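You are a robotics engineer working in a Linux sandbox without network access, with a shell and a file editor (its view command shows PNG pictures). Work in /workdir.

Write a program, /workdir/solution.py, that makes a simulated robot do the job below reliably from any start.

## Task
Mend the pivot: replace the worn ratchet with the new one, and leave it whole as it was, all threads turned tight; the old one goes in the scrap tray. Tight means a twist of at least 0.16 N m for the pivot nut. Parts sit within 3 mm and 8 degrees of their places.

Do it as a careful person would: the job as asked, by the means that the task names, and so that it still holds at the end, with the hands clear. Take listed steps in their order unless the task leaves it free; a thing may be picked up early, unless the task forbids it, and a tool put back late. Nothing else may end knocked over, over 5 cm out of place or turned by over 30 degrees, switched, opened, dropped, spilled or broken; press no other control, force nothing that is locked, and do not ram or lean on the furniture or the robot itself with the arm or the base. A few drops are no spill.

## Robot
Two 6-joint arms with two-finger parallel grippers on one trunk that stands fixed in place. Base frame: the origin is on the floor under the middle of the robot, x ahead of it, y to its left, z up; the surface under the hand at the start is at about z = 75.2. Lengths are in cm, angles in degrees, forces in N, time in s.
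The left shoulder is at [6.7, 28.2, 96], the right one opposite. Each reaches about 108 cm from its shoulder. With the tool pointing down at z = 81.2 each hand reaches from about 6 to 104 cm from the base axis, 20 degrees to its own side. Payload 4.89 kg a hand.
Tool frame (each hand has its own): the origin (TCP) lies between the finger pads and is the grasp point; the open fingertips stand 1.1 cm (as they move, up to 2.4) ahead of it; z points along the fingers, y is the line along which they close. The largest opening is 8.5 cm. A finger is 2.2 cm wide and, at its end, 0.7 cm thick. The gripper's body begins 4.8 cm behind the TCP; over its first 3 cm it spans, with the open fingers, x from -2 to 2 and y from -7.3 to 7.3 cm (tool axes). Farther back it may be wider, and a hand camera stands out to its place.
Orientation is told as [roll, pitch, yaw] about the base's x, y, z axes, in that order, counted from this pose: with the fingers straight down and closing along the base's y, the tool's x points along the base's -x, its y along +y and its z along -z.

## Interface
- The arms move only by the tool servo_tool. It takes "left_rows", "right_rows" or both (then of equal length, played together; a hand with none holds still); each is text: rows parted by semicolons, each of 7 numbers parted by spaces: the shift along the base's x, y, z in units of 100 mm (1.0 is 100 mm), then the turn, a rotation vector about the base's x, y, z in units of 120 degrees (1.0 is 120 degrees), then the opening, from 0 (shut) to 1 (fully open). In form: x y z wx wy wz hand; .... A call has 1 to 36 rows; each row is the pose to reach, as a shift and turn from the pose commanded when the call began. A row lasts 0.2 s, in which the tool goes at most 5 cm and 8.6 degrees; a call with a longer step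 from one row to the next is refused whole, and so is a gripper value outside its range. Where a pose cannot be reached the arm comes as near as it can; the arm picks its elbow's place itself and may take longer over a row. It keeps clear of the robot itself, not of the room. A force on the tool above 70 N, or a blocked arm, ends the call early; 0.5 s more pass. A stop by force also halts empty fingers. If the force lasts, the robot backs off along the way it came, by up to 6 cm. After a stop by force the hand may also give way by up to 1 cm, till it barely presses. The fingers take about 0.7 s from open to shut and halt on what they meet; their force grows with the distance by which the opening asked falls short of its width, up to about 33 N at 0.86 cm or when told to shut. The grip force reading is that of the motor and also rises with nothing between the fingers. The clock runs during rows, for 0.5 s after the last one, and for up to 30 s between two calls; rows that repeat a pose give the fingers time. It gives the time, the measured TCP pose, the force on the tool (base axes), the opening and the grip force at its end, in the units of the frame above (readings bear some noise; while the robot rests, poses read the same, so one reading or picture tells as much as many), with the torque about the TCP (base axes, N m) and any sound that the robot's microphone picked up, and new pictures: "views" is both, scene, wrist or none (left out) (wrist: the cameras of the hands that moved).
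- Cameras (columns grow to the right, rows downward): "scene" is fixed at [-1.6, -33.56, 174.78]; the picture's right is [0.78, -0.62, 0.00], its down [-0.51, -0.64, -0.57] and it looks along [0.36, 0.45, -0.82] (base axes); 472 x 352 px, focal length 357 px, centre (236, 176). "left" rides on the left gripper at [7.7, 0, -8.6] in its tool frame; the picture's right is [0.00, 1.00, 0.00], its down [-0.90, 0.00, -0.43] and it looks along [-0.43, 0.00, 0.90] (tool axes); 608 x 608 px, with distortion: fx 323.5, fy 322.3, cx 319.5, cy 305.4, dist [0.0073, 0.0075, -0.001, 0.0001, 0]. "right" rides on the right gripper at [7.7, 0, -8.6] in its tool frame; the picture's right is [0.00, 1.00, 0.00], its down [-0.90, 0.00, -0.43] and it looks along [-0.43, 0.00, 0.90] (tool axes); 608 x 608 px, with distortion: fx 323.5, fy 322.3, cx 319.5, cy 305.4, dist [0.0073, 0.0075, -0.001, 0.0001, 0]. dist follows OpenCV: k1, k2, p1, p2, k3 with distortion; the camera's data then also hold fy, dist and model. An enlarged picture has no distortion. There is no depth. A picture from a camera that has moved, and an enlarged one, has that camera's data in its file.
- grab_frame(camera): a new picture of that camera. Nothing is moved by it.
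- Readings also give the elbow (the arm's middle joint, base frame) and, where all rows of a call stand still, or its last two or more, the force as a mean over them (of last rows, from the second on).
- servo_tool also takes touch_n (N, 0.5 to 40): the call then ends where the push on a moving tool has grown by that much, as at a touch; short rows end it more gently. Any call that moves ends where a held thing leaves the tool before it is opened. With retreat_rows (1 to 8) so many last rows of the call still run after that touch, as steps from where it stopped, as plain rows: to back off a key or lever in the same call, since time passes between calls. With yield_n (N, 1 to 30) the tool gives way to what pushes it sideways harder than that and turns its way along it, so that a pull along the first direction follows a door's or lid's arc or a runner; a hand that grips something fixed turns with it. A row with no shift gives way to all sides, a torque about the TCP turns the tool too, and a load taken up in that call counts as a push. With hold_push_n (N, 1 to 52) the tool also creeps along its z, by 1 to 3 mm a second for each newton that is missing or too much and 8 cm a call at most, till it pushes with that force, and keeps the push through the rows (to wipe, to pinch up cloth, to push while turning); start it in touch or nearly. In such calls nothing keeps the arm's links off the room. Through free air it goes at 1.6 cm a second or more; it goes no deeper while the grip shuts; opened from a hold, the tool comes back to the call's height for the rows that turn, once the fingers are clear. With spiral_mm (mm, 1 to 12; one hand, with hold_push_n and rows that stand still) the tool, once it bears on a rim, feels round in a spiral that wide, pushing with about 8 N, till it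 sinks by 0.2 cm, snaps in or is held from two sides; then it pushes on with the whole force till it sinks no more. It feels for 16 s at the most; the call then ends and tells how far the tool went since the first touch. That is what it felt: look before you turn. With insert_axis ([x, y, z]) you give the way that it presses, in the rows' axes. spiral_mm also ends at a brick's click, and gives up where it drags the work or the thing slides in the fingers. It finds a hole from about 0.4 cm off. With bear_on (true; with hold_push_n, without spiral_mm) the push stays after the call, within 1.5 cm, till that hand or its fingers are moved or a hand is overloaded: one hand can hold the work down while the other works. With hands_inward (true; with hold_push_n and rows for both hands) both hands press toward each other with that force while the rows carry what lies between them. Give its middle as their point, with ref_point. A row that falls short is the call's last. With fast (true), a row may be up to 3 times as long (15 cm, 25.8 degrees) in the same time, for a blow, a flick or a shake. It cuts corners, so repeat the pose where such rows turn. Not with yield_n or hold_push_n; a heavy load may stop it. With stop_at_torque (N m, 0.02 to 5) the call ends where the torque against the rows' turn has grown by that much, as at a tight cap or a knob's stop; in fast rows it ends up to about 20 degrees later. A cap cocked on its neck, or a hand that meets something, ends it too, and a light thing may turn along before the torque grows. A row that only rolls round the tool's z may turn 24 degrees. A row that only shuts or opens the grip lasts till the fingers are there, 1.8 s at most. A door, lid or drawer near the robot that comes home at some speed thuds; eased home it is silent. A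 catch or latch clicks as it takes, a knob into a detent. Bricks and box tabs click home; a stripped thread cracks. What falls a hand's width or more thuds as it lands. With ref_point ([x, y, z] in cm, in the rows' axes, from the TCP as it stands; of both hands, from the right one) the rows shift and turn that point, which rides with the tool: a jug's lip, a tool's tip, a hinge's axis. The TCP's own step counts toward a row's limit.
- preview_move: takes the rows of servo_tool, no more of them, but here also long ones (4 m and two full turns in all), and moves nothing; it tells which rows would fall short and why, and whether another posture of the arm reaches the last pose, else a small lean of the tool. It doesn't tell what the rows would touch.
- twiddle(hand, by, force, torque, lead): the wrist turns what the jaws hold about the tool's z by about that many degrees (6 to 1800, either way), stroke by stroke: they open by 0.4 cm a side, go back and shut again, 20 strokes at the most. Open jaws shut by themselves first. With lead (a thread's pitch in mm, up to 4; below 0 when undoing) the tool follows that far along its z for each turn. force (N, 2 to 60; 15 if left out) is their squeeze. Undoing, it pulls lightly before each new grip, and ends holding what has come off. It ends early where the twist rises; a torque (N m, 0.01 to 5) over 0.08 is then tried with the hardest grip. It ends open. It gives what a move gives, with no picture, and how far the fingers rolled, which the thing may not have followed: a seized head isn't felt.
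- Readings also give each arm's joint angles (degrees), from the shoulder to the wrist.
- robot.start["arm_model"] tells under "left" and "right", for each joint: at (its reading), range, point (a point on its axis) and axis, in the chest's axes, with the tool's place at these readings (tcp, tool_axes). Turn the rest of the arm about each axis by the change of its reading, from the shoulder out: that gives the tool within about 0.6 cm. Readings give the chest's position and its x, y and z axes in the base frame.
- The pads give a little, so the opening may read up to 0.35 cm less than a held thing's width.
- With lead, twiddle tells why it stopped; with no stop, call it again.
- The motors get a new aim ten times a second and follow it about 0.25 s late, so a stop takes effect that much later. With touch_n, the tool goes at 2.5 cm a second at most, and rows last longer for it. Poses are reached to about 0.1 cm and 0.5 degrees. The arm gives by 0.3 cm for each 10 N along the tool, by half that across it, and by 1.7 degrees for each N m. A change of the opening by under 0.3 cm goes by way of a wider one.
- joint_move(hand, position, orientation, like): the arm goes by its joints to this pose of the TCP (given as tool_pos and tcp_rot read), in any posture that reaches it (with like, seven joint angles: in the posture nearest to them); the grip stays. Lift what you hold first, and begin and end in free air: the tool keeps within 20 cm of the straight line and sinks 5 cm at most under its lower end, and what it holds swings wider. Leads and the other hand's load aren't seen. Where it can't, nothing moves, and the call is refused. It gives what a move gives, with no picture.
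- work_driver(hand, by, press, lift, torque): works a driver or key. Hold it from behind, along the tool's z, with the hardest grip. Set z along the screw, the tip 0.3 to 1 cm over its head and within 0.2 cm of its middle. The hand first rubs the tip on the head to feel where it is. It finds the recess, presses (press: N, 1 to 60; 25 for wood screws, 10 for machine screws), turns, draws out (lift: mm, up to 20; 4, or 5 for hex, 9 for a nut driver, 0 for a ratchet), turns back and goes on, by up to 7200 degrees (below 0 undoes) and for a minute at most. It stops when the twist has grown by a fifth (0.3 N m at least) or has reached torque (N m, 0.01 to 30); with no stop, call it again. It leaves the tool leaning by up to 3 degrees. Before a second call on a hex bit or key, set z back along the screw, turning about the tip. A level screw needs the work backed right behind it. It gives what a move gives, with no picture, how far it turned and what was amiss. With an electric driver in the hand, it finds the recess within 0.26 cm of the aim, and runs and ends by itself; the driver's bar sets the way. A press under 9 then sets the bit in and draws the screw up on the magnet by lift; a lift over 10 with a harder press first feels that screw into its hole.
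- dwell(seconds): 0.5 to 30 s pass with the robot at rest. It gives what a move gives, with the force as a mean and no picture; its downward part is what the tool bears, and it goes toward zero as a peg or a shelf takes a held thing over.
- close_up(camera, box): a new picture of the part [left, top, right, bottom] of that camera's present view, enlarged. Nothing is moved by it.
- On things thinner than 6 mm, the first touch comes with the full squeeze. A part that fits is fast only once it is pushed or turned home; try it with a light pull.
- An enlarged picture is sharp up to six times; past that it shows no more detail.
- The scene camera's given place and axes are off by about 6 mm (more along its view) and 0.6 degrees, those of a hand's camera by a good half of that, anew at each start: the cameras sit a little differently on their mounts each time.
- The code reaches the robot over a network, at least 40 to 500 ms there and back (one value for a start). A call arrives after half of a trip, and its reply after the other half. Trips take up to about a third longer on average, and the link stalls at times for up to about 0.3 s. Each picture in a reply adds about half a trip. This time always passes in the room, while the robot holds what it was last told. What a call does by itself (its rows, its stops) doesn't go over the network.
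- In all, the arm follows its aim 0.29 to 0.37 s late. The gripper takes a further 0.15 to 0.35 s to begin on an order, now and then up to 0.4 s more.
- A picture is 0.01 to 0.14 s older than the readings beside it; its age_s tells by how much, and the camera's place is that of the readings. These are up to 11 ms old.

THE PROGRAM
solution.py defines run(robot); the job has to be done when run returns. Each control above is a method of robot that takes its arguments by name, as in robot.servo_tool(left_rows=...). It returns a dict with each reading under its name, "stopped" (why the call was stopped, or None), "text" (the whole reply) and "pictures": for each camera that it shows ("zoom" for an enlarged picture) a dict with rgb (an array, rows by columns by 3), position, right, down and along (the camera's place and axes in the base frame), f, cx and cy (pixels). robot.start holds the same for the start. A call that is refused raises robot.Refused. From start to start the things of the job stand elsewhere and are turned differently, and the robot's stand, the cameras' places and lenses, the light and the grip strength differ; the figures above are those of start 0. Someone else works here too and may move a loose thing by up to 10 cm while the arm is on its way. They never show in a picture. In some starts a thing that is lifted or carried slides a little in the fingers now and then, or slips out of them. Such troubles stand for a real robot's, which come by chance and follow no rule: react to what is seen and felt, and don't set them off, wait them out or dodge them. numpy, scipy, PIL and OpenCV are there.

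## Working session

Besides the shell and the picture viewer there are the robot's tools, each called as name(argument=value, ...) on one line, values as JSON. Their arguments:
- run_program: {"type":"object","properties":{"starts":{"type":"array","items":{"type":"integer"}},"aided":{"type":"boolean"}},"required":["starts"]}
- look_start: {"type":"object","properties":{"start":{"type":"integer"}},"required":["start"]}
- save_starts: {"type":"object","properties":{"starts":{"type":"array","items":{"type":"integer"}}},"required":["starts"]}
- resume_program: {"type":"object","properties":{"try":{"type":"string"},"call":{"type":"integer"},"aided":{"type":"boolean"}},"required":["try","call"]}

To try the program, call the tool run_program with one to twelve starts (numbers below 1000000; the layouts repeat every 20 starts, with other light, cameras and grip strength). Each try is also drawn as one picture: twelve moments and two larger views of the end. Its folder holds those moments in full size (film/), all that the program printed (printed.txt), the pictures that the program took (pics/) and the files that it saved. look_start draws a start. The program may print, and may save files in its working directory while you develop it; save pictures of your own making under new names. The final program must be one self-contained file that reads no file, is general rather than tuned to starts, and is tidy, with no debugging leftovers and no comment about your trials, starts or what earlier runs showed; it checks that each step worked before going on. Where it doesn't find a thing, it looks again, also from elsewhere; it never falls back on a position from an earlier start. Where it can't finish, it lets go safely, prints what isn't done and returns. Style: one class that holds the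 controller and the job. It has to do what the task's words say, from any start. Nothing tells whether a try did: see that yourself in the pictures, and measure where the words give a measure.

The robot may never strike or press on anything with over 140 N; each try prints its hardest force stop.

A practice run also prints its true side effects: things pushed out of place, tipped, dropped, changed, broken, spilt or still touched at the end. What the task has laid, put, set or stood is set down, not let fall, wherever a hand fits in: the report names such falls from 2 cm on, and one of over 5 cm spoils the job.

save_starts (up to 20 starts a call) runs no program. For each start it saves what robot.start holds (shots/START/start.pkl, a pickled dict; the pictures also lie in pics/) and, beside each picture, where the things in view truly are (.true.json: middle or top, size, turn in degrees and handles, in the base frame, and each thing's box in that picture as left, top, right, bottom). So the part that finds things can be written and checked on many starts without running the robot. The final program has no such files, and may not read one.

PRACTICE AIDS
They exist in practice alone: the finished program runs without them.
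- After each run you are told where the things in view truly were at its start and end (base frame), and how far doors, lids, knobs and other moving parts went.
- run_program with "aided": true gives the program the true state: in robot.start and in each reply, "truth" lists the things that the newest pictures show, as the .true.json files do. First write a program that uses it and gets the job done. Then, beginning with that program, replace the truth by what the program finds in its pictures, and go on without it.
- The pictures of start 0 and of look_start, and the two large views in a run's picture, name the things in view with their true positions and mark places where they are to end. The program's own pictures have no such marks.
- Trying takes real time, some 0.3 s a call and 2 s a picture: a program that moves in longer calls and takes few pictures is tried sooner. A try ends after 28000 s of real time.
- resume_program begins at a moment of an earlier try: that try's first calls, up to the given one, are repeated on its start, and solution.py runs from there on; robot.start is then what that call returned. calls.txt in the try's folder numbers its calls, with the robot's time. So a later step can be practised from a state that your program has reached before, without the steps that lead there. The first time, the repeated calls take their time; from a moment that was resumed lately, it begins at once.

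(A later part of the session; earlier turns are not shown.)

```bash
cd /workdir; cat dev/p5_job.py
```

```text
    # ------------------------------------------------------------------ taking and laying

    def over_stud(self, point, ahead):
        """The tool pose along the stud that has the point so far ahead of the TCP."""
        turn = self.frame(yaw=self.stud_yaw() - self.heading(self.pivot))[:3, :3]
        return self.frame(point, self.pivot[:3, :3] @ turn @ POINTING_DOWN) @ self.frame((0, 0, -ahead))

    def come_down(self, hand, breadth, tool, slack=0.25):
        """Bring the open fingers down round a part. Returns whether they came within slack of the pose."""
        self.opening[hand] = min(breadth + 1.1, FULL_OPENING)
        if not self.move(hand, tool @ self.frame((0, 0, -1.6)), pace=0.8, touch_n=8.0):
            self.move(hand, tool, pace=0.2, touch_n=4.0)
        return self.apply(np.linalg.inv(self.tool(hand)), tool[:3, 3])[2] < slack

    def burdened(self, hand):
        """Whether the hand bears more than the weight of a part."""
        return (-self.reading[f"{hand}_ft_force"][2] > PART_LOAD
                and -self.call("dwell", seconds=1.0)[f"{hand}_ft_force"][2] > PART_LOAD)

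    def draw_off(self, hand, length):
        """Draw the held part straight up. One that snags, or brings something along, is put back."""
        name, start = self.held[hand], self.aim[hand]
        goal = self.apply(start, (0, 0, -length))
        if all(self.slide(hand, goal - self.aim[hand][:3, 3], 0.3, touch_n=8.0) for _ in range(2)) or self.burdened(hand):
            self.slide(hand, start[:3, 3] - self.aim[hand][:3, 3], 0.3, touch_n=12.0)
            self.release(hand)
            raise RuntimeError(f"the {name} does not come free")
        if not self.holds(hand):
            raise RuntimeError(f"the {name} slipped from the fingers")

    def take_off(self, hand, name):
        """Lift the top part off the stud."""
        if name == NUT:
            self.unscrew(hand)
        else:
            pose = self.find_on_stud(hand, name, SEAT[name])
            pose[2, 3] += SEAT[name] - self.height_of(pose)
            tool = self.over_stud(pose[:3, 3], self.tip(WIDTH[name]) + TIP_CLEARANCE)
            if not self.come_down(hand, WIDTH[name], tool):
                raise RuntimeError(f"a finger met something beside the {name}")
            self.grip(hand, name, pose)
        self.stack.remove(name)
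        self.draw_off(hand, STUD_TOP + 1.0 - self.held_height(hand))

    def held_height(self, hand):
        return self.height_of(self.tool(hand) @ self.hold[hand])

    def pick_up(self, name):
        """Take a part from where it lies on the bench. Returns the hand that holds it."""
        grip = self.lying.pop(name)
        hand = grip.hand
        self.last_seen[name] = grip.pose[:3, 3]
        self.failed_grips.append(grip)

        def sight_from(back, reach, spare, earlier=()):
            middle, breadth = self.between_fingers(name, grip)
            self.opening[hand] = min(breadth + spare, FULL_OPENING)
            self.travel(hand, self.grip_pose(middle, breadth, grip.yaw, grip.slant) @ self.frame((0, 0, -back)))
            pose, view = self.sight(hand, name, grip.pose, reach, 0.4, 2.0, earlier=earlier, least=0.4)
            if pose is not None:
                grip.pose = pose
                return view
            return None

        far = sight_from(RUN_IN, 2.0, 2.0)
        if not far or not (sight_from(4.0, 0.8, 1.1, [far]) or sight_from(RUN_IN, 2.0, 1.1)):
            self.false_finds.append(self.last_seen[name])
            raise RuntimeError(f"the {name} is not where it was")
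        middle, breadth = self.between_fingers(name, grip)
        slack = max(0.25, self.middle(name, grip.pose)[2] - middle[2] - 0.2)
        if not self.come_down(hand, breadth, self.grip_pose(middle, breadth, grip.yaw, grip.slant), slack):
            raise RuntimeError(f"a finger met something beside the {name}")
        self.grip(hand, name, grip.pose)
        self.draw_off(hand, 1.8)
        self.failed_grips.pop()
        return hand

    def lay(self, hand, name, place, yaw):
        """Set the held part down at a place, by touch. Returns the pose in which it lies."""
        tool = self.laying(hand, name, place + [0, 0, 4.0], yaw)
        if self.lean(tool) > ASKEW:
            self.travel(hand, self.tool_frame(tool[:3, 3] + [0, 0, CARRY_HEIGHT - 4.0], yaw))
        self.travel(hand, tool)
        legs = (2.8, 0.5), (3.0, 0.15), (4.0, 0.15)
        if not any(self.rise(hand, -depth, pace, touch_n=3.0) for depth, pace in legs):
            raise RuntimeError(f"nothing bears the {name}")
        pose = self.tool(hand) @ self.hold[hand]
        lowest = self.body(name, pose)[:, 2].min()
        if lowest > place[2] + 2.0:
            self.bench.pop(hand, None)
            raise RuntimeError(f"something lies where the {name} should go")
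        self.release(hand)
        self.slide(hand, -4.0 * tool[:3, 2], 1.0)
        guess = self.frame((*pose[:2, 3], np.clip(lowest, place[2] - 1.0, place[2])), yaw=self.heading(pose))
        pose = self.sight(hand, name, guess, 2.0, 0.3, 3.0, known=False, least=0.4)[0]
        if pose is None:
            raise RuntimeError(f"the {name} does not lie where it was set down")
        return pose

    def holder(self, name):
        return next((hand for hand in SIDE if self.held[hand] == name), None)

    def get(self, name, hand):
        """Have the part level in a hand, wherever it is. Returns that hand."""
        self.locate(name)
        if name in self.stack:
            self.take_off(hand, name)
        hand = self.holder(name) or self.pick_up(name)
        if self.askew(hand):
            self.park(hand, name)
            hand = self.pick_up(name)
        return hand

    def locate(self, name):
        """Find a part whose place is not known. One that does not lie flat on the bench is laid there."""
        if name in self.stack or name in self.lying or self.holder(name):
            return
        near = name in self.last_seen and np.linalg.norm(self.last_seen[name] - self.pivot[:3, 3]) < 20.0
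        next_up = abs(self.stack_top() - SEAT[name]) < 0.1
        height = self.nut_height if name == NUT else SEAT[name]
        if near and next_up and self.on_top(self.worker, name, height) is not None:
            self.stack.append(name)
            return
        grip = self.search(name)
        untidy = self.lean(grip.pose) > ASKEW or self.on_helmet(grip.pose) or self.lies_at(grip.pose[:3, 3])
        self.lying[name] = grip
        if untidy:
            self.park(self.pick_up(name), name)

    def park(self, hand, name):
        place, yaw = self.plan_parking(hand, name)
        pose = self.lay(hand, name, place, yaw)
        if name == CARRIER:
            yaw = self.facing(self.heading(pose))
        self.lying[name] = SimpleNamespace(pose=pose, hand=hand, yaw=yaw, slant=0.0, shift=0.0)

    # ------------------------------------------------------------------ the thread

    def roll(self, hand, degrees, pace=22.5):
        """Set the fingers, then turn about the stud."""
        count = int(np.ceil(max(abs(degrees) / pace, 1)))
        self.send(hand, np.linspace(np.zeros(6), np.append(np.zeros(3), self.pivot[:3, 2] * degrees), count + 1))

    def turn_nut(self, hand, degrees, press, limit, pace=22.5):
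        """Turn the nut (above 0 undoes) and follow its thread, bearing on it with press newtons
        to steady the helmet. Returns whether a torque of limit ended the turn."""
        turns = np.linspace(0, degrees, int(np.ceil(abs(degrees) / pace)) + 1)
        turns = np.append(turns, degrees)
        lifts = turns / 360 * THREAD_PITCH
        lifts[:-1] -= press / ARM_STIFFNESS
        before, axis = self.wound(hand), self.pivot[:3, 2]
        off_centre = self.aim[hand][:3, 0] * (self.hold[hand][0, 3] if self.held[hand] else 0.0)
        orbit = off_centre - Rotation.from_rotvec(np.outer(turns, axis), degrees=True).apply(off_centre)
        steps = np.hstack([np.outer(lifts, axis) + orbit, np.outer(turns, axis)])
        stopped = self.send(hand, steps, stop_at_torque=limit)
        self.nut_height = max(SEAT[NUT], self.nut_height + (self.wound(hand) - before) / 360 * THREAD_PITCH)
        return stopped

    def steadying(self, hand):
        """The press that the grip on the nut can pass on without sliding."""
        return min(12.0, 0.4 * self.reading[f"{hand}_grip_force"])

    def reach_nut(self, hand):
        """Bring the open fingers down round the nut on the stud."""
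        pose = self.find_on_stud(hand, NUT, self.nut_height)
        if abs(self.height_of(pose) - self.nut_height) > 0.25:
            self.nut_height = max(self.height_of(pose), SEAT[NUT])
        tool = self.over_stud(self.on_stud(self.nut_height)[:3, 3], self.tip(NUT_FLATS) + NUT_CLEARANCE)
        if not self.come_down(hand, WIDTH[NUT], tool):
            raise RuntimeError("a finger met something beside the nut")

    def take_flats(self, hand, way):
        """Wind the open fingers back for a stroke (way 1 undoes, -1 tightens) and shut them
        across two flats of the nut. Returns the turn that the wrist has room for."""
        turn = -way * NUT_FACE * np.floor((way * self.wound(hand) + WRIST_RANGE) / NUT_FACE)
        goal = self.on_stud(self.nut_height + self.tip(NUT_FLATS) + NUT_CLEARANCE)[:3, 3]
        for _ in range(3):
            self.opening[hand] = WIDTH[NUT] + 1.0
            self.roll(hand, turn)
            if np.linalg.norm(goal - self.aim[hand][:3, 3]) > 0.06:
                self.slide(hand, goal - self.aim[hand][:3, 3], 0.3)
            self.set_fingers(hand, 0.0)
            if not self.spans(hand, NUT):
                raise RuntimeError("the fingers did not close on the nut")
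            if self.reading[f"{hand}_opening"] < NUT_FLATS + 0.15:
                break
            turn = way * NUT_FACE / 2
        return way * WRIST_RANGE - self.wound(hand)

    def nut_is_loose(self, hand):
        """Pull lightly on the nut: one that is off its thread follows."""
        return not self.slide(hand, 0.5 * self.pivot[:3, 2], 0.07, touch_n=3.0)

    def unscrew(self, hand):
        self.reach_nut(hand)
        for _ in range(STROKES):
            turn = self.take_flats(hand, 1)
            last_turns = self.nut_height + turn / 360 * THREAD_PITCH > STUD_SHOULDER - 0.16
            press, limit = (3.0, 0.2) if last_turns else (self.steadying(hand), 0.4)
            if (self.turn_nut(hand, turn, press, limit) or last_turns) and self.nut_is_loose(hand):
                ahead = self.tip(NUT_FLATS) + NUT_CLEARANCE
                self.grip(hand, NUT, self.tool(hand) @ self.frame((0, 0, ahead), POINTING_DOWN))
                return
        raise RuntimeError("the nut does not come off")

    def start_thread(self, hand):
        """Turn the held nut on the tip of the stud, and check that the thread holds it."""
        self.nut_height = self.held_height(hand)
        before = self.wound(hand)
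        if self.turn_nut(hand, -WRIST_RANGE - before, 5.0, 0.2, pace=12.0):
            self.turn_nut(hand, before - self.wound(hand), 0.0, 0.3, pace=12.0)
        if self.nut_is_loose(hand):
            self.rise(hand, 1.0)
            raise RuntimeError("the nut does not take the thread")

    def twist(self, hand):
        """The mean tightening torque that the hand keeps on the nut."""
        torques = [self.reading[f"{hand}_wrist_torque"]]
        torques += [self.call("dwell", seconds=0.5)[f"{hand}_wrist_torque"] for _ in range(2)]
        return float(np.mean(torques, axis=0) @ self.pivot[:3, 2])

    def tighten(self, hand):
        """Run the nut down, slowly near its seat, then turn it on in small steps until it is tight."""
        self.reach_nut(hand)
        for _ in range(STROKES):
            turn = self.take_flats(hand, -1)
            near_seat = self.nut_height + turn / 360 * THREAD_PITCH < SEAT[NUT] + 0.1
            if self.turn_nut(hand, turn, self.steadying(hand), 0.12, pace=9.5 if near_seat else 22.5):
                break
        for _ in range(4):
            turn = self.take_flats(hand, -1)
            depth = self.steadying(hand) / ARM_STIFFNESS
            self.slide(hand, -depth * self.pivot[:3, 2], 0.2)
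            for _ in range(min(int(-turn / 9), 12)):
                self.roll(hand, -9.0, pace=3.0)
                twist = self.twist(hand)
                if twist > NUT_TORQUE:
                    break
            self.slide(hand, depth * self.pivot[:3, 2], 0.2)
            self.set_fingers(hand, WIDTH[NUT] + 1.0)
            if twist > NUT_TORQUE:
                self.rise(hand, 3.0)
                return
        raise RuntimeError("the nut does not come tight")

    # ------------------------------------------------------------------ fitting

    def fit(self, hand, name):
        """Thread the held part on the stud and lower it until it bears."""
        seat = STUD_SHOULDER - 0.2 if name == NUT else SEAT[name]
        for attempt in range(3):
            if self.sighted_by != hand:
                self.sight_posts(hand)
            self.sighted_by = None
            self.travel(hand, self.threading(hand, name, STUD_TOP + 1.2))
            hold = self.in_hand(hand, name)
            if self.askew(hand):
                raise RuntimeError(f"the {name} has turned in the fingers")
            if name == NUT or attempt:
                hold = self.feel_underside(hand, name)
            self.move(hand, self.threading(hand, name, STUD_TOP + 0.5), pace=0.3)
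            axis = self.pivot[:3, 2]
            proud = max(0.0, self.tip(WIDTH[name]) - hold[2, 3]) if name in (NEW, RING) else 0.0
            for turn, touch in ((0, 3.0), (0, 5.0), (2.5, 4.0), (-5, 4.0), (7.5, 4.0), (-10, 4.0)):
                if turn:
                    self.slide(hand, 0.2 * axis, 0.2)
                    self.roll(hand, turn)
                self.slide(hand, (seat - 0.4 - self.held_height(hand)) * axis, 0.12, touch_n=touch)
                height = self.held_height(hand)
                if height < seat + proud + 0.25:
                    return
                if height > STUD_SHOULDER and touch > 3.0:
                    break
            self.draw_off(hand, STUD_TOP + 1.2 - height)
        raise RuntimeError(f"the {name} does not go on the stud")

    def feel_underside(self, hand, name):
        """Touch the tip of the stud with the held part, beside its bore. That tells how far along
        the camera's line of sight it sits. Returns its pose in the tool frame."""
        axis, hold = self.pivot[:3, 2], self.hold[hand]
        self.move(hand, self.threading(hand, name, STUD_TOP + 0.5) @ self.frame((0, 0.8, 0)), pace=0.4)
        if not self.slide(hand, -1.2 * axis, 0.1, touch_n=2.0):
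            self.slide(hand, 1.2 * axis, 0.4)
            raise RuntimeError(f"the {name} does not touch the stud")
        top = self.apply(hold, (0, 0, THICK[name]))
        if name == NUT:
            hold = self.frame(top, POINTING_DOWN) @ self.frame((0, 0, -THICK[NUT]))
        sightline = top - self.mount[hand][:3, 3]
        self.hold[hand] = self.frame(sightline / sightline[2] * (self.held_height(hand) - STUD_TOP)) @ hold
        self.slide(hand, 0.5 * axis, 0.25)
        return self.hold[hand]

    def threading(self, hand, name, height):
        """The tool pose that has the held part in line with the stud, at that height."""
        tool, hold = self.over_stud(self.pivot[:3, 3], 0.0), self.hold[hand]
        if name == CARRIER:
            turn = self.wrap(self.heading(self.pivot) - self.heading(tool @ hold))
            tool = self.stepped(tool, np.append(np.zeros(3), turn * self.pivot[:3, 2]))
        tool[:3, 3] += self.on_stud(height)[:3, 3] - (tool @ hold)[:3, 3]
        return tool

    # ------------------------------------------------------------------ the job

    def set_aside(self, name):
        self.locate(name)
        if name in self.stack:
            self.survey_bench(self.worker)
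            self.take_off(self.worker, name)
        if self.holder(name):
            self.park(self.holder(name), name)

    def scrap(self, name):
        self.locate(name)
        tray = self.find_tray(self.holder(name) or self.scrapper)
        hand = self.get(name, self.scrapper)
        pose = self.lay(hand, name, tray[:3, 3], self.wrap(self.heading(tray) + 90.0, 180.0))
        inside = self.apply(np.linalg.inv(self.find_tray(hand)), pose[:3, 3])[:2]
        if (np.abs(inside) > np.divide(TRAY_SIZE, 2) - WIDTH[name] / 2).any():
            raise RuntimeError(f"the {name} does not lie in the tray")
        self.lying[name] = SimpleNamespace(pose=pose)

    def put_on(self, name):
        """Put a part on the stud. One that is still held from a failed try is gripped afresh."""
        if self.holder(name):
            self.park(self.holder(name), name)
        self.locate(name)
        if name in self.stack:
            return
        self.opening[self.lying[name].hand] = FULL_OPENING
        self.sight_posts(self.lying[name].hand)
        hand = self.get(name, self.worker)
        self.fit(hand, name)
        if name == NUT:
            self.start_thread(hand)
        self.release(hand)
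        self.stack.append(name)
        height = self.nut_height if name == NUT else SEAT[name]
        self.slide(hand, (STUD_TOP + 1.0 - height) * self.pivot[:3, 2], 1.0)
        if name != NUT:
            self.find_on_stud(hand, name, height)

    def secure(self):
        """Put the nut on and turn it tight; then feel whether the stack is as low as it was."""
        self.put_on(NUT)
        self.tighten(self.worker)
        top = self.on_stud(SEAT[NUT] + THICK[NUT])[:3, 3]
        excess = self.feel(self.worker, top, self.stud_yaw(), 1.2) - top[2]
        if excess > 0.25:
            self.nut_height = SEAT[NUT] + excess
            self.take_off(self.worker, NUT)
            raise RuntimeError("the nut binds above its seat")

    def back_off(self):
        """After a mishap: note what has left the fingers, and lift the hands clear."""
        for hand in SIDE:
            if not self.holds(hand):
                self.held[hand] = None
                if self.opening[hand] == 0.0:
                    self.set_fingers(hand, self.reading[f"{hand}_opening"] + 1.0)
            self.withdraw(hand)

    def persist(self, step, *arguments):
        """Do a step, starting it afresh after each mishap."""
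        for attempt in range(TRIES):
            try:
                if attempt:
                    self.back_off()
                return step(*arguments)
            except RuntimeError as mishap:
                if attempt == TRIES - 1:
                    raise
                print(f"Trying again: {mishap}.")

    def prepare(self):
        self.find_pivot("right")
        for hand in ("left", "right"):
            self.calibrate(hand)
        self.note_bench()

    def steps(self):
        return ([("find the pivot", self.prepare), ("find the new ratchet", self.locate, NEW)]
                + [(f"take off the {name}", self.set_aside, name) for name in (NUT, COVER, CARRIER, RING)]
                + [("put the worn ratchet in the scrap tray", self.scrap, WORN)]
                + [(f"put on the {name}", self.put_on, name) for name in (NEW, RING, CARRIER, COVER)]
                + [("put on the nut and turn it tight", self.secure)])

    def clear_hands(self):
        """Set down whatever is still held, and bring both hands away from the work."""
        self.back_off()
        for hand in SIDE:
            if self.held[hand]:
                self.park(hand, self.held[hand])
        for hand in SIDE:
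            self.rest(hand)

    def mend(self):
        steps = self.steps()
        try:
            while steps:
                self.persist(*steps[0][1:])
                steps.pop(0)
            print("Done: the new ratchet is in, the nut is tight, and the worn ratchet is in the tray.")
        except (RuntimeError, ValueError, cv2.error) as mishap:
            print(f"Not done ({mishap}): " + "; ".join(step[0] for step in steps) + ".")
        try:
            self.persist(self.clear_hands)
        except (RuntimeError, ValueError, cv2.error) as mishap:
            print(f"Not done ({mishap}): bring the hands clear.")
```

```bash
cd /workdir; cat dev/p4_find.py
```

```text
    # ------------------------------------------------------------------ the pivot

    def helmet_in(self, view):
        """Area and middle of the largest green thing in a view."""
        level = self.board_z + 0.6 * PLATE_ABOVE_BOARD
        for patch in self.blobs(self.coloured(view.image, "green"), 400)[:1]:
            middle = self.on_level(view, patch.mean(axis=0), level)
            return len(patch) * self.grain(view, middle) ** 2, middle
        return 0.0, None

    def pivot_in(self, view):
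        """The pivot as seen from above: the nut on its cover, beside the red pawl."""
        plate_z = self.board_z + PLATE_ABOVE_BOARD
        green = cv2.dilate(self.coloured(view.image, "green").astype(np.uint8), np.ones((25, 25)))
        for patch in self.blobs(self.coloured(view.image, "red"), 30)[:8]:
            pawl = self.on_level(view, patch.mean(axis=0), plate_z + PAWL_TOP)
            area = len(patch) * self.grain(view, pawl) ** 2
            if not 0.6 < area < 9.0 or not green[patch[:, 1].astype(int), patch[:, 0].astype(int)].any():
                continue
            close = self.look(view.hand, pawl, 16.0)
            guess = self.frame((*pawl[:2], plate_z + SEAT[NUT]))
            likeness, nut = self.match(close, NUT, guess, PAWL_OFFSET + 1.5, cell=0.07)
            away = nut[:2, 3] - pawl[:2]
            if likeness > 0.2 and abs(np.linalg.norm(away) - PAWL_OFFSET) < 1.2:
                return self.frame((*nut[:2, 3], plate_z), yaw=np.degrees(np.arctan2(away[1], away[0])))
        return None

    def find_pivot(self, hand):
        """Look for the pivot from over the helmet, then from all along the bench."""
        views = [self.view_of(side, self.lens[side]) for side in SIDE]
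        middle = max((self.helmet_in(view) for view in views), key=lambda seen: seen[0])[1]
        stations = [(45.0, y) for y in (0.0, -20.0, 20.0)] + [(60.0, 0.0)]
        for attempt in range(2 * len(stations) + 2):
            if attempt >= 2 and attempt % 2 == 0 or middle is None:
                middle = stations[(attempt // 2 - 1) % len(stations)]
            place = (np.clip(middle[0], 30.0, 65.0), np.clip(middle[1], -30.0, 30.0), self.travel_z())
            self.travel(hand, self.tool_frame(place, 0.0))
            view = self.look(hand)
            self.pivot = self.pivot_in(view)
            if self.pivot is not None:
                return
            middle = self.helmet_in(view)[1]
        raise RuntimeError("the pivot is nowhere to be seen")

    def feel(self, hand, point, yaw, doubt):
        """The height at which the shut fingertips touch, within doubt of a point's."""
        self.opening[hand] = 0.0
        self.move(hand, self.aimed(point, (0, 0, self.tip(0) + doubt), yaw), pace=0.8)
        if not self.rise(hand, -1.8 * doubt, pace=0.12, touch_n=2.0):
            raise RuntimeError("the fingers feel nothing")
        height = self.tool(hand)[2, 3] - self.tip(0)
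        self.rise(hand, 3.0)
        self.opening[hand] = FULL_OPENING
        return height

    def calibrate(self, hand):
        """Find how the camera sits on the hand, and the exact place of the pivot, by
        feeling the top of the nut and looking at it from several sides."""
        top = self.apply(self.on_stud(SEAT[NUT]), (0, 0, THICK[NUT]))
        nominal, views, marks, felt = self.mount[hand], [], [], None

        def mark(view, reach, depth):
            guess = self.frame(top - [0, 0, THICK[NUT]])
            likeness, pose = self.match(view, NUT, guess, reach)
            support, pose = self.refine([view], NUT, pose, (1, 1, depth, 1.5, 1.5, 0.01))
            if likeness < 0.2 or support < 0.3:
                return None
            return self.project(view, self.apply(pose, (0, 0, THICK[NUT])))

        def misses(numbers):
            errors = [numbers[3:] / (0.4, 0.4, 0.8, 0.5, 0.5, 0.5)]
            errors.append([(numbers[2] - top[2]) / 2.0 if felt is None else (numbers[2] - felt) / 0.01])
            self.mount[hand] = self.nudged(nominal, numbers[3:])
            for view, pixel in zip(views, marks):
                view.camera = view.tool @ self.mount[hand]
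                if pixel is not None:
                    errors.append((self.project(view, numbers[:3]) - pixel) * self.grain(view, top) / 0.015)
            return np.concatenate(errors)

        def solve():
            fit = least_squares(misses, np.append(top, np.zeros(6)), loss="soft_l1", f_scale=3.0)
            misses(fit.x)
            return fit.x[:3]

        self.opening[hand] = FULL_OPENING
        for yaw, spot in CALIBRATION_VIEWS:
            self.travel(hand, self.aimed(top, spot, yaw))
            views.append(self.look(hand, top, 9.0))
            marks.append(mark(views[-1], 1.5, 0.5))
            top = solve()
        if sum(pixel is not None for pixel in marks) < len(marks) - 2:
            raise RuntimeError("the nut does not show clearly")

        felt = self.feel(hand, top, CALIBRATION_VIEWS[-1][0], 2.5)
        top = solve()
        marks[:] = [mark(view, 0.3, 0.05) for view in views]
        top = solve()

        cover = self.frame(top - [0, 0, THICK[NUT] + THICK[COVER]], yaw=self.heading(self.pivot))
        cover = self.refine(views, COVER, cover, (0.1, 0.1, 0.1, 2, 2, 0.01), reach=0.2)[1]
        self.pivot = self.frame(top, cover[:3, :3]) @ self.frame((0, 0, -SEAT[NUT] - THICK[NUT]))
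        tabs = [self.match(view, CARRIER, self.on_stud(SEAT[CARRIER]), 0.05, np.arange(-24, 25, 2.0))
                for view in views]
        tab = max(tabs, key=lambda found: found[0])[1]
        self.pivot = tab @ self.frame((0, 0, -SEAT[CARRIER]))
        self.pivot[:3, 3] += top - self.apply(self.pivot, (0, 0, SEAT[NUT] + THICK[NUT]))
        self.board_z = self.pivot[2, 3] - PLATE_ABOVE_BOARD

    def facing(self, heading):
        """The tool's yaw along a heading, or against it where the wrist needs that."""
        return heading if abs(heading) < YAW_LIMIT else self.wrap(heading, 180.0)

    def stud_yaw(self):
        """The yaw at which the fingers close across the line from the pawl to the guide pin."""
        return self.facing(self.heading(self.pivot))

    def rolled(self, pivot, point):
        """The pivot's frame once the helmet has rolled in its cradle, so that the stud runs through the point."""
        centre = self.frame((0, 0, -PLATE_ABOVE_CENTRE))
        x, y, z = self.apply(np.linalg.inv(pivot @ centre), point)
        return self.nudged(pivot @ centre, np.degrees([0, 0, 0, -y, x, 0]) / z) @ np.linalg.inv(centre)

    def sight_posts(self, hand):
        """Bring the pivot's place up to date from a look at the stud and the guide pin."""
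        for spot in ((4.5, 0, 5.5), (5.5, 2.5, 7.0), (5.5, -2.5, 7.0)):
            tip = self.apply(self.pivot, (0, 0, STUD_TOP))
            self.travel(hand, self.aimed(tip, spot, self.stud_yaw()))
            view = self.look(hand, self.apply(self.pivot, (1.0, 0, 2.0)), 9.0)
            pin_shows = CARRIER not in self.stack
            spins = np.arange(-16, 17, 2.0) if pin_shows else (0.0,)
            likeness, pose = self.match(view, POSTS, self.pivot, 1.5, spins, 0.03)
            for _ in range(2):
                support, pose = self.refine([view], POSTS, pose, (1, 1, 0.001, 0.01, 0.01, 3 if pin_shows else 0.01))
                turned = self.pivot @ self.frame(yaw=self.heading(pose) - self.heading(self.pivot))
                pose = self.rolled(turned, self.apply(pose, (0, 0, STUD_TOP)))
            if likeness > 0.3 and support > 0.4:
                self.pivot, self.sighted_by = pose, hand
                return
        raise RuntimeError("the stud does not show")

    # ------------------------------------------------------------------ the parts

    def sight(self, hand, name, guess, reach, depth, tilt, known=True, earlier=(), least=0.3):
        """Look for a part within reach of the guess; its height and tilt may be off by about
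        depth and tilt. Returns its pose, or None, and the view."""
        view = self.look(hand, self.apply(guess, (0, 0, THICK[name])), 2 * (EXTENT[name] + reach + 1.0))
        likeness, pose = self.match(view, name, guess, reach, self.spins(name, known), 0.04 + 0.01 * reach)
        spread = (1, 1, depth, tilt, tilt, 5 if name in (CARRIER, NEW) else 0.01)
        support, pose = self.refine([*earlier, view], name, pose, spread, 0.12 + 0.1 * depth)
        found = likeness > least and support > 0.42 and self.has_colour(view, name, pose)
        return pose if found else None, view

    def on_top(self, hand, name, height, reach=1.2):
        """The pose of a part that sits on the stud at about that height, or None."""
        self.opening[hand] = min(FULL_OPENING, WIDTH[name] + 3.0)
        guess = self.on_stud(height)
        top = self.apply(guess, (0, 0, THICK[name]))
        self.travel(hand, self.aimed(top, (1.5, 0, 5.0 + STUD_TOP - SEAT[name] - THICK[name]), self.stud_yaw()))
        return self.sight(hand, name, guess, reach, 0.25, 0.5 if name == NUT else 2.0,
                          least=0.52 if name in (NUT, COVER) else 0.3)[0]

    def find_on_stud(self, hand, name, height):
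        """The pose of the top part of the stack. If it is missing, its place counts as unknown."""
        pose = self.on_top(hand, name, height)
        if pose is None:
            self.stack.remove(name)
            self.last_seen[name] = self.pivot[:3, 3]
            raise RuntimeError(f"the {name} does not show on the stud")
        self.pivot = self.rolled(self.pivot, self.middle(name, pose))
        return pose

    def height_of(self, pose):
        return float(self.apply(np.linalg.inv(self.pivot), pose[:3, 3])[2])

    def on_helmet(self, pose):
        return pose[2, 3] > self.pivot[2, 3] - PLATE_ABOVE_CENTRE

    def in_hand(self, hand, name):
        """The pose of the held part in the tool frame. One that does not show level between
        the fingers is taken to hang as low as it can."""
        for reach in (0.8, 2.0):
            guess = self.tool(hand) @ self.hold[hand]
            pose, view = self.sight(hand, name, guess, reach, 0.5, 1.5 if name == NUT else 4.0,
                                    least=0.52 if name == CARRIER else 0.38)
            if pose is not None:
                self.hold[hand] = np.linalg.inv(view.tool) @ pose
                return self.hold[hand]
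        self.hold[hand][2, 3] = self.tip(WIDTH[name]) + EXTENT[name]
        raise RuntimeError(f"the {name} does not show level between the fingers")

    def survey(self, hand, ahead, aside, yaw, lift=0.0):
        """A picture of the bench from high up on the hand's own side of the helmet."""
        place = (self.pivot[0, 3] + ahead, self.pivot[1, 3] + SIDE[hand] * aside, self.travel_z() + lift)
        self.travel(hand, self.tool_frame(place, yaw))
        return self.look(hand)

    def overview(self, station):
        hand, ahead, aside = station
        self.opening[hand] = FULL_OPENING
        return self.survey(hand, ahead, aside, -SIDE[hand] * 90.0, 12.0 * (station == PIVOT_VIEW))

    def note_bench(self):
        """Keep pictures of the whole bench, against which a part that has gone astray will show."""
        self.overviews = {station: self.overview(station) for station in SEARCH_VIEWS}

    def candidates(self, view, name):
        """Points on the bench at which the view looks most like the part lying flat, best first."""
        spins = np.arange(0.0, 360.0, 15.0) if name == CARRIER else self.spins(name, False)[::2]
        found = []
        for shift in np.mgrid[-24:25:8, -24:25:8, 0:1].reshape(3, -1).T:
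            guess = self.frame(np.append(view.tool[:2, 3], self.board_z) + shift)
            pixel = self.project(view, guess[:3, 3])
            if (pixel > 0).all() and (pixel < view.image.shape[1::-1]).all():
                found.append(self.match(view, name, guess, 4.2, spins, 0.12))
        found = [entry for entry in found if entry[0] > 0.15 and self.has_colour(view, name, entry[1])]
        return [pose[:3, 3] for likeness, pose in sorted(found, key=lambda entry: -entry[0])]

    def guesses(self, view, name, point, reach, before):
        """The few poses within reach of a point, in any attitude, that are most like the view."""
        toothless = WORN if name == NEW else name
        rough = self.matches(view, toothless, self.attitudes(name, point), reach, 0.16, before)
        distinct = []
        for likeness, pose in rough[:200]:
            steps = [self.apply(pose, (1, 0, 0)) - self.apply(other, (1, 0, 0)) for other in distinct]
            if likeness > 0.65 * rough[0][0] and len(distinct) < 8 and self.has_colour(view, name, pose) and all(
                    np.linalg.norm(step) > 0.9 or abs(pose[:3, 2] @ other[:3, 2]) < 0.93
                    for step, other in zip(steps, distinct)):
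                distinct.append(pose)
        closer = [self.matches(view, name, self.neighbours(name, pose), 0.5, 0.07, before)[0] for pose in distinct]
        return [pose for likeness, pose in sorted(closer, key=lambda entry: -entry[0])[:5] if likeness > 0.25]

    def recognise(self, hand, name, point, reach, before):
        """The pose of a part that lies, leans or stands within reach of a point, from two views; or None."""
        span, home = 2 * (EXTENT[name] + reach + 1.0), self.aim[hand]
        views = [self.look(hand, point, span)]
        guesses = self.guesses(views[0], name, point, reach, before)
        if not guesses:
            return None
        x, y = home[:2, 3] - self.pivot[:2, 3]
        aside = np.array([0, SIDE[hand], 0] if abs(x) > abs(y) else [np.copysign(1, -x), 0, 0])
        self.travel(hand, self.frame(0.25 * (views[0].camera[2, 3] - point[2]) * aside) @ home)
        views.append(self.look(hand, point, span))
        self.travel(hand, home)
        found = []
        for pose in guesses:
            middles = np.array([self.middle(name, seen)
                                for seen in (pose, self.match(views[1], name, pose, 1.8, cell=0.07)[1])])
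            middle = self.crossing(views, middles)
            if abs(middle[2] - point[2]) < 3.5:
                pose = self.frame(middle - middles[0]) @ pose
                spread = (1, 1, 1, 8, 8, 8 if name in (CARRIER, NEW) else 0.01)
                found.append(self.refine(views, name, pose, spread, 0.25))
        support, pose = max(found, key=lambda entry: entry[0], default=(0.0, None))
        if support < 0.55 or not all(self.has_colour(view, name, pose) for view in views):
            return None
        return pose if pose[2, 2] > 0 else self.nudged(pose, np.array([0, 0, THICK[name], 180, 0, 0]))

    def lies_at(self, point):
        """The middles of the parts that are known to lie under or at a point."""
        return [self.middle(name, plan.pose) for name, plan in self.lying.items()
                if np.linalg.norm(point[:2] - plan.pose[:2, 3]) < WIDTH[name] / 2]

    def first_hit(self, view, point):
        """Where the ray from the camera to a point on the bench meets the helmet, or else the point."""
        ray = np.linspace(view.camera[:3, 3], point, 100)
        hidden = self.helmet_gaps(ray[None], 0.0) < -0.5
        return ray[hidden.argmax() - 2] if hidden.any() else point

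    def spots(self, name, view, before):
        """Where a view, by itself or against one from before, suggests that a part may be."""
        if before is None:
            spots = [spot for spot in self.candidates(view, name) if not self.lies_at(spot)][:4]
        else:
            spots = sorted((self.first_hit(view, spot) for spot in self.changes(before, view)),
                           key=lambda spot: bool(self.lies_at(spot)))
        if np.linalg.norm(view.tool[:2, 3] - self.pivot[:2, 3]) < 5.0:
            spots.insert(0, self.on_stud(self.stack_top())[:3, 3])
        return [spot + (0, 0, 0.5) for spot in spots if abs(spot[0] - self.pivot[0, 3]) < 30.0]

    def search(self, name):
        """Look all over the bench and round the pivot for a part, first where it was last."""
        last = self.last_seen.get(name, self.pivot[:3, 3] + (-15, -19, 0))[:2] - self.pivot[:2, 3]
        stations = sorted(SEARCH_VIEWS, key=lambda at: np.linalg.norm(last - (at[1], SIDE[at[0]] * at[2])))
        for earlier, station in product((self.overviews, {}) if name in self.last_seen else ({},), stations):
            view, before = self.overview(station), earlier.get(station)
            for spot in self.spots(name, view, before):
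                pose = self.recognise(station[0], name, spot, WIDTH[name] / 2 + 2.0, before)
                if pose is None or any(np.linalg.norm(pose[:3, 3] - place) < 1.0 for place in self.false_finds):
                    continue
                if all(self.middle(name, pose)[2] > middle[2] + 0.3 for middle in self.lies_at(pose[:3, 3])):
                    self.last_seen[name] = pose[:3, 3]
                    return self.plan_grip(view, name, pose)
        self.false_finds.clear()
        raise RuntimeError(f"the {name} is nowhere to be seen")

    def find_tray(self, hand):
        """The frame of the scrap tray's floor, x along its longer side."""
        rim_z = self.board_z + TRAY_RIM
        for ahead, aside in ((-14, 17), (0, 22), (-18, 0), (-14, 28)):
            view = self.survey(hand, ahead, aside, 0.0)
            for patch in self.blobs(self.coloured(view.image, "red"), 800):
                flat = self.on_level(view, patch, rim_z)[:, :2].astype(np.float32)
                middle, sides, turn = cv2.minAreaRect(flat)
                if np.abs(np.sort(sides)[::-1] - TRAY_SIZE).max() < 1.5:
                    yaw = self.wrap(turn + (0.0 if sides[0] > sides[1] else 90.0), 180.0)
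                    return self.frame((*middle, self.board_z + TRAY_FLOOR), yaw=yaw)
        raise RuntimeError("the scrap tray is nowhere to be seen")

    # ------------------------------------------------------------------ room on the bench

    def free_space(self, view, level, bare=False):
        """A function that tells how far points on a level are from anything that shows there.
        With bare, only the light grey of the bench counts as free."""
        half, cell = 40.0, 0.2
        middle = np.append(view.tool[:2, 3], level)
        flat = self.flatten(view, self.frame(middle), half, cell)
        shade = np.log(flat.mean(axis=2) + 10.0)
        slope = np.hypot(cv2.Sobel(shade, cv2.CV_32F, 1, 0), cv2.Sobel(shade, cv2.CV_32F, 0, 1)) / 8
        free = (slope < 0.1) & (flat.max(axis=2) > 20)
        if bare:
            free &= self.coloured(flat, "grey") & (shade > np.log(75))
        gaps = cv2.distanceTransform(free.astype(np.uint8), cv2.DIST_L2, 5) * cell

        def gap(points):
            index = np.clip(np.round((points[..., :2] - middle[:2] + half) / cell).astype(int), 0, len(gaps) - 1)
            return gaps[index[..., 1], index[..., 0]]
        return gap

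    def finger_marks(self, breadth, yaw):
        """Where the open fingers come down beside a part of that breadth, from its middle."""
        marks = [(x, side * (breadth / 2 + y), 0) for x in (-1, 0, 1) for y in (0.6, 1.1, 1.6) for side in (-1, 1)]
        return self.apply(self.frame(yaw=yaw), marks)

    def between_fingers(self, name, grip):
        """The middle, at the level of their tips, and the breadth of what the fingers close on."""
        body, middle = self.body(name, grip.pose), self.middle(name, grip.pose)
        level = grip.pose[2, 3] if self.lean(grip.pose) < ASKEW else max(body[:, 2].min(), middle[2] - 1.0)
        fingers = self.frame((*middle[:2], level), yaw=grip.yaw)
        along, across, up = self.apply(np.linalg.inv(fingers), body).T
        across = across[(np.abs(along - grip.shift) < FINGER_WIDTH / 2 + 0.15) & (up > -0.1)]
        if len(across) == 0:
            return middle, WIDTH[name]
        return self.apply(fingers, (grip.shift, (across.max() + across.min()) / 2, 0)), np.ptp(across) + 0.05

    def grip_pose(self, middle, breadth, yaw, slant):
        """The tool pose that takes a part from the bench, leaning by slant toward its camera."""
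        side = np.copysign(1.0, slant)
        inward = side * FINGER_WIDTH / 2 - slant / MOST_SLANT
        corner = self.apply(self.frame(middle, yaw=yaw), (-inward, 0, TIP_CLEARANCE))
        return self.aimed(corner, (side * FINGER_WIDTH / 2, 0, self.tip(breadth)), yaw, -slant)

    def awkwardness(self, name, grip):
        """How ill a grip suits a part. A flat one is best taken as it will go on the stud. On one that leans,
        the fingers should close along its level diameter, lean its way and keep to its low side."""
        pose, lean = grip.pose, self.lean(grip.pose)
        downhill, sideways, upright = self.frame(yaw=grip.yaw)[:3, :3].T @ pose[:3, 2]
        slant = -np.degrees(np.arctan2(downhill, upright)) * (ASKEW < lean < 65.0)
        shift = np.clip(2.0 * downhill, -SHIFTS[1], SHIFTS[1]) * (20.0 < lean < 80.0)
        cost = 0.015 * abs(grip.slant) + 0.02 * abs(grip.slant - slant) + 0.8 * abs(grip.shift - shift)
        if lean > ASKEW:
            skew = 2 * abs(downhill * sideways) + sideways ** 2 * (0.1 + 2 * upright)
            return cost + 2.5 * skew / np.hypot(downhill, sideways)
        crosswise = abs(self.wrap(grip.yaw - self.heading(pose if name == CARRIER else self.pivot), 180))
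        if name == CARRIER:
            return cost + 0.002 * crosswise + 0.6 * (crosswise > 25)
        return cost + 0.002 * crosswise + 0.4 * (abs(self.wrap(crosswise, 90)) > 1)

    def repetition(self, grip):
        """How many grips like this one have failed at that place."""
        return sum(np.exp(-(self.wrap(failed.yaw - grip.yaw, 180) / 20) ** 2 - ((failed.slant - grip.slant) / 30) ** 2
                          - ((failed.shift - grip.shift) / 1.2) ** 2)
                   for failed in self.failed_grips if np.linalg.norm(failed.pose[:2, 3] - grip.pose[:2, 3]) < 1.5)

    def plan_grip(self, view, name, pose):
        """Choose how to take a part where it lies: with which hand, at what yaw and slant,
        and with the fingers shifted how far from its middle."""
        gap = self.free_space(view, pose[2, 3] + THICK[name])
        hands = [hand for hand in SIDE if SIDE[hand] * (pose[1, 3] - self.pivot[1, 3]) > -22.0]
        own = np.degrees(np.arctan2(pose[1, 2], pose[0, 2])) if self.lean(pose) > ASKEW else self.heading(pose)
        yaws = self.wrap(np.append(self.heading(self.pivot) + np.arange(0, 360, 15), own + np.arange(0, 360, 90)))
        options = []
        for yaw, shift, hand, slant in product(yaws[np.abs(yaws) < YAW_LIMIT], SHIFTS, hands, SLANTS):
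            grip = SimpleNamespace(pose=pose, hand=hand, yaw=yaw, slant=slant, shift=shift)
            middle, breadth = self.between_fingers(name, grip)
            crowded = (gap(middle + self.finger_marks(breadth, yaw)) < 0.15).mean()
            cost = (4 * crowded + 2.5 * self.repetition(grip) + self.awkwardness(name, grip)
                    + 0.001 * abs(yaw - self.stud_yaw()) + 0.1 * (hand != self.worker))
            options.append((cost, grip, middle + (0, 0, 3.0 * self.on_helmet(pose)), breadth))
        least, best = np.inf, None
        for cost, grip, middle, breadth in sorted(options, key=lambda option: option[0]):
            if cost < least:
                room = self.room(grip.hand, self.grip_pose(middle, breadth, grip.yaw, grip.slant), breadth + 1.2)
                cost += max(1.5 - room, 0.0)
                if room > -0.3 and cost < least:
                    least, best = cost, grip
        if best is None:
            raise RuntimeError(f"no hand has room to take the {name}")
        return best

    def survey_bench(self, hand):
        """Note where the bench is free on the hand's side."""
        if not self.held[hand]:
            self.opening[hand] = FULL_OPENING
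        ahead, aside = PARKING_VIEW[hand]
        view = self.survey(hand, ahead, aside, 0.0)
        places = np.mgrid[-20:9:0.5, -8:8.1:0.5, 0:1].reshape(3, -1).T + np.append(view.tool[:2, 3], self.board_z)
        self.bench[hand] = places, self.free_space(view, self.board_z, bare=True)

    def plan_parking(self, hand, name):
        """The roomiest free place on the bench for the held part, and the yaw to lay it at."""
        if hand not in self.bench:
            self.survey_bench(hand)
        places, gap = self.bench[hand]
        for yaw in (-SIDE[hand] * 90.0, 0.0, SIDE[hand] * 90.0):
            tool = self.laying(hand, name, np.zeros(3), yaw)
            marks = places[:, None] + self.footprint(hand, name, tool)
            margins = gap(marks).min(axis=1)
            for other, plan in self.lying.items():
                distances = np.linalg.norm(marks - plan.pose[:3, 3], axis=2).min(axis=1)
                margins = np.minimum(margins, distances - EXTENT[other])
            merits = np.minimum(margins, 3.5) - 0.02 * np.linalg.norm(places - self.pivot[:3, 3], axis=1)
            for index in np.argsort(-merits):
                tools = self.frame(places[index]) @ tool, self.grip_pose(places[index], WIDTH[name], yaw, 0.0)
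                if margins[index] > 0.5 and all(self.room(hand, pose, WIDTH[name] + 1.2) > 0.7 for pose in tools):
                    return places[index], yaw
        raise RuntimeError(f"there is no free place for the {name}")

    def laying(self, hand, name, place, yaw):
        """The tool pose that sets the held part down at a place, as level as the tool can lean for."""
        hold = self.hold[hand]
        hinge = np.cross(POINTING_DOWN @ hold[:3, 2], (0, 0, -np.sign(hold[2, 2])))
        angle = min(self.lean(hold), MOST_SLANT) if self.lean(hold) > ASKEW else 0.0
        turn = Rotation.from_rotvec(angle * hinge / max(np.linalg.norm(hinge), 1e-6), degrees=True)
        tool = self.frame(axes=turn.as_matrix() @ POINTING_DOWN, yaw=yaw)
        tool[:3, 3] = place - np.append((tool @ hold)[:2, 3], self.body(name, tool @ hold)[:, 2].min())
        return tool

    def footprint(self, hand, name, tool):
        """Points on the bench under the held part, the fingers and whatever of the hand is low."""
        marks = [self.finger_marks(WIDTH[name], self.angles(tool)[2]), self.arc(WIDTH[name] / 2 - 0.4, 0, 12)]
        hull = self.apply(tool, [(0, 0, 2), (0, 0, -2), (0, 0, -6), (0, 0, -10), CAMERA_PLACE])
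        marks.append(hull[hull[:, 2] < 10.0])
        if name == CARRIER:
            marks.append(self.apply(tool @ self.hold[hand], [(x, y, 0) for x in (2.5, 3.7) for y in (-0.4, 0.4)]))
        return np.vstack(marks) * [1, 1, 0]
```

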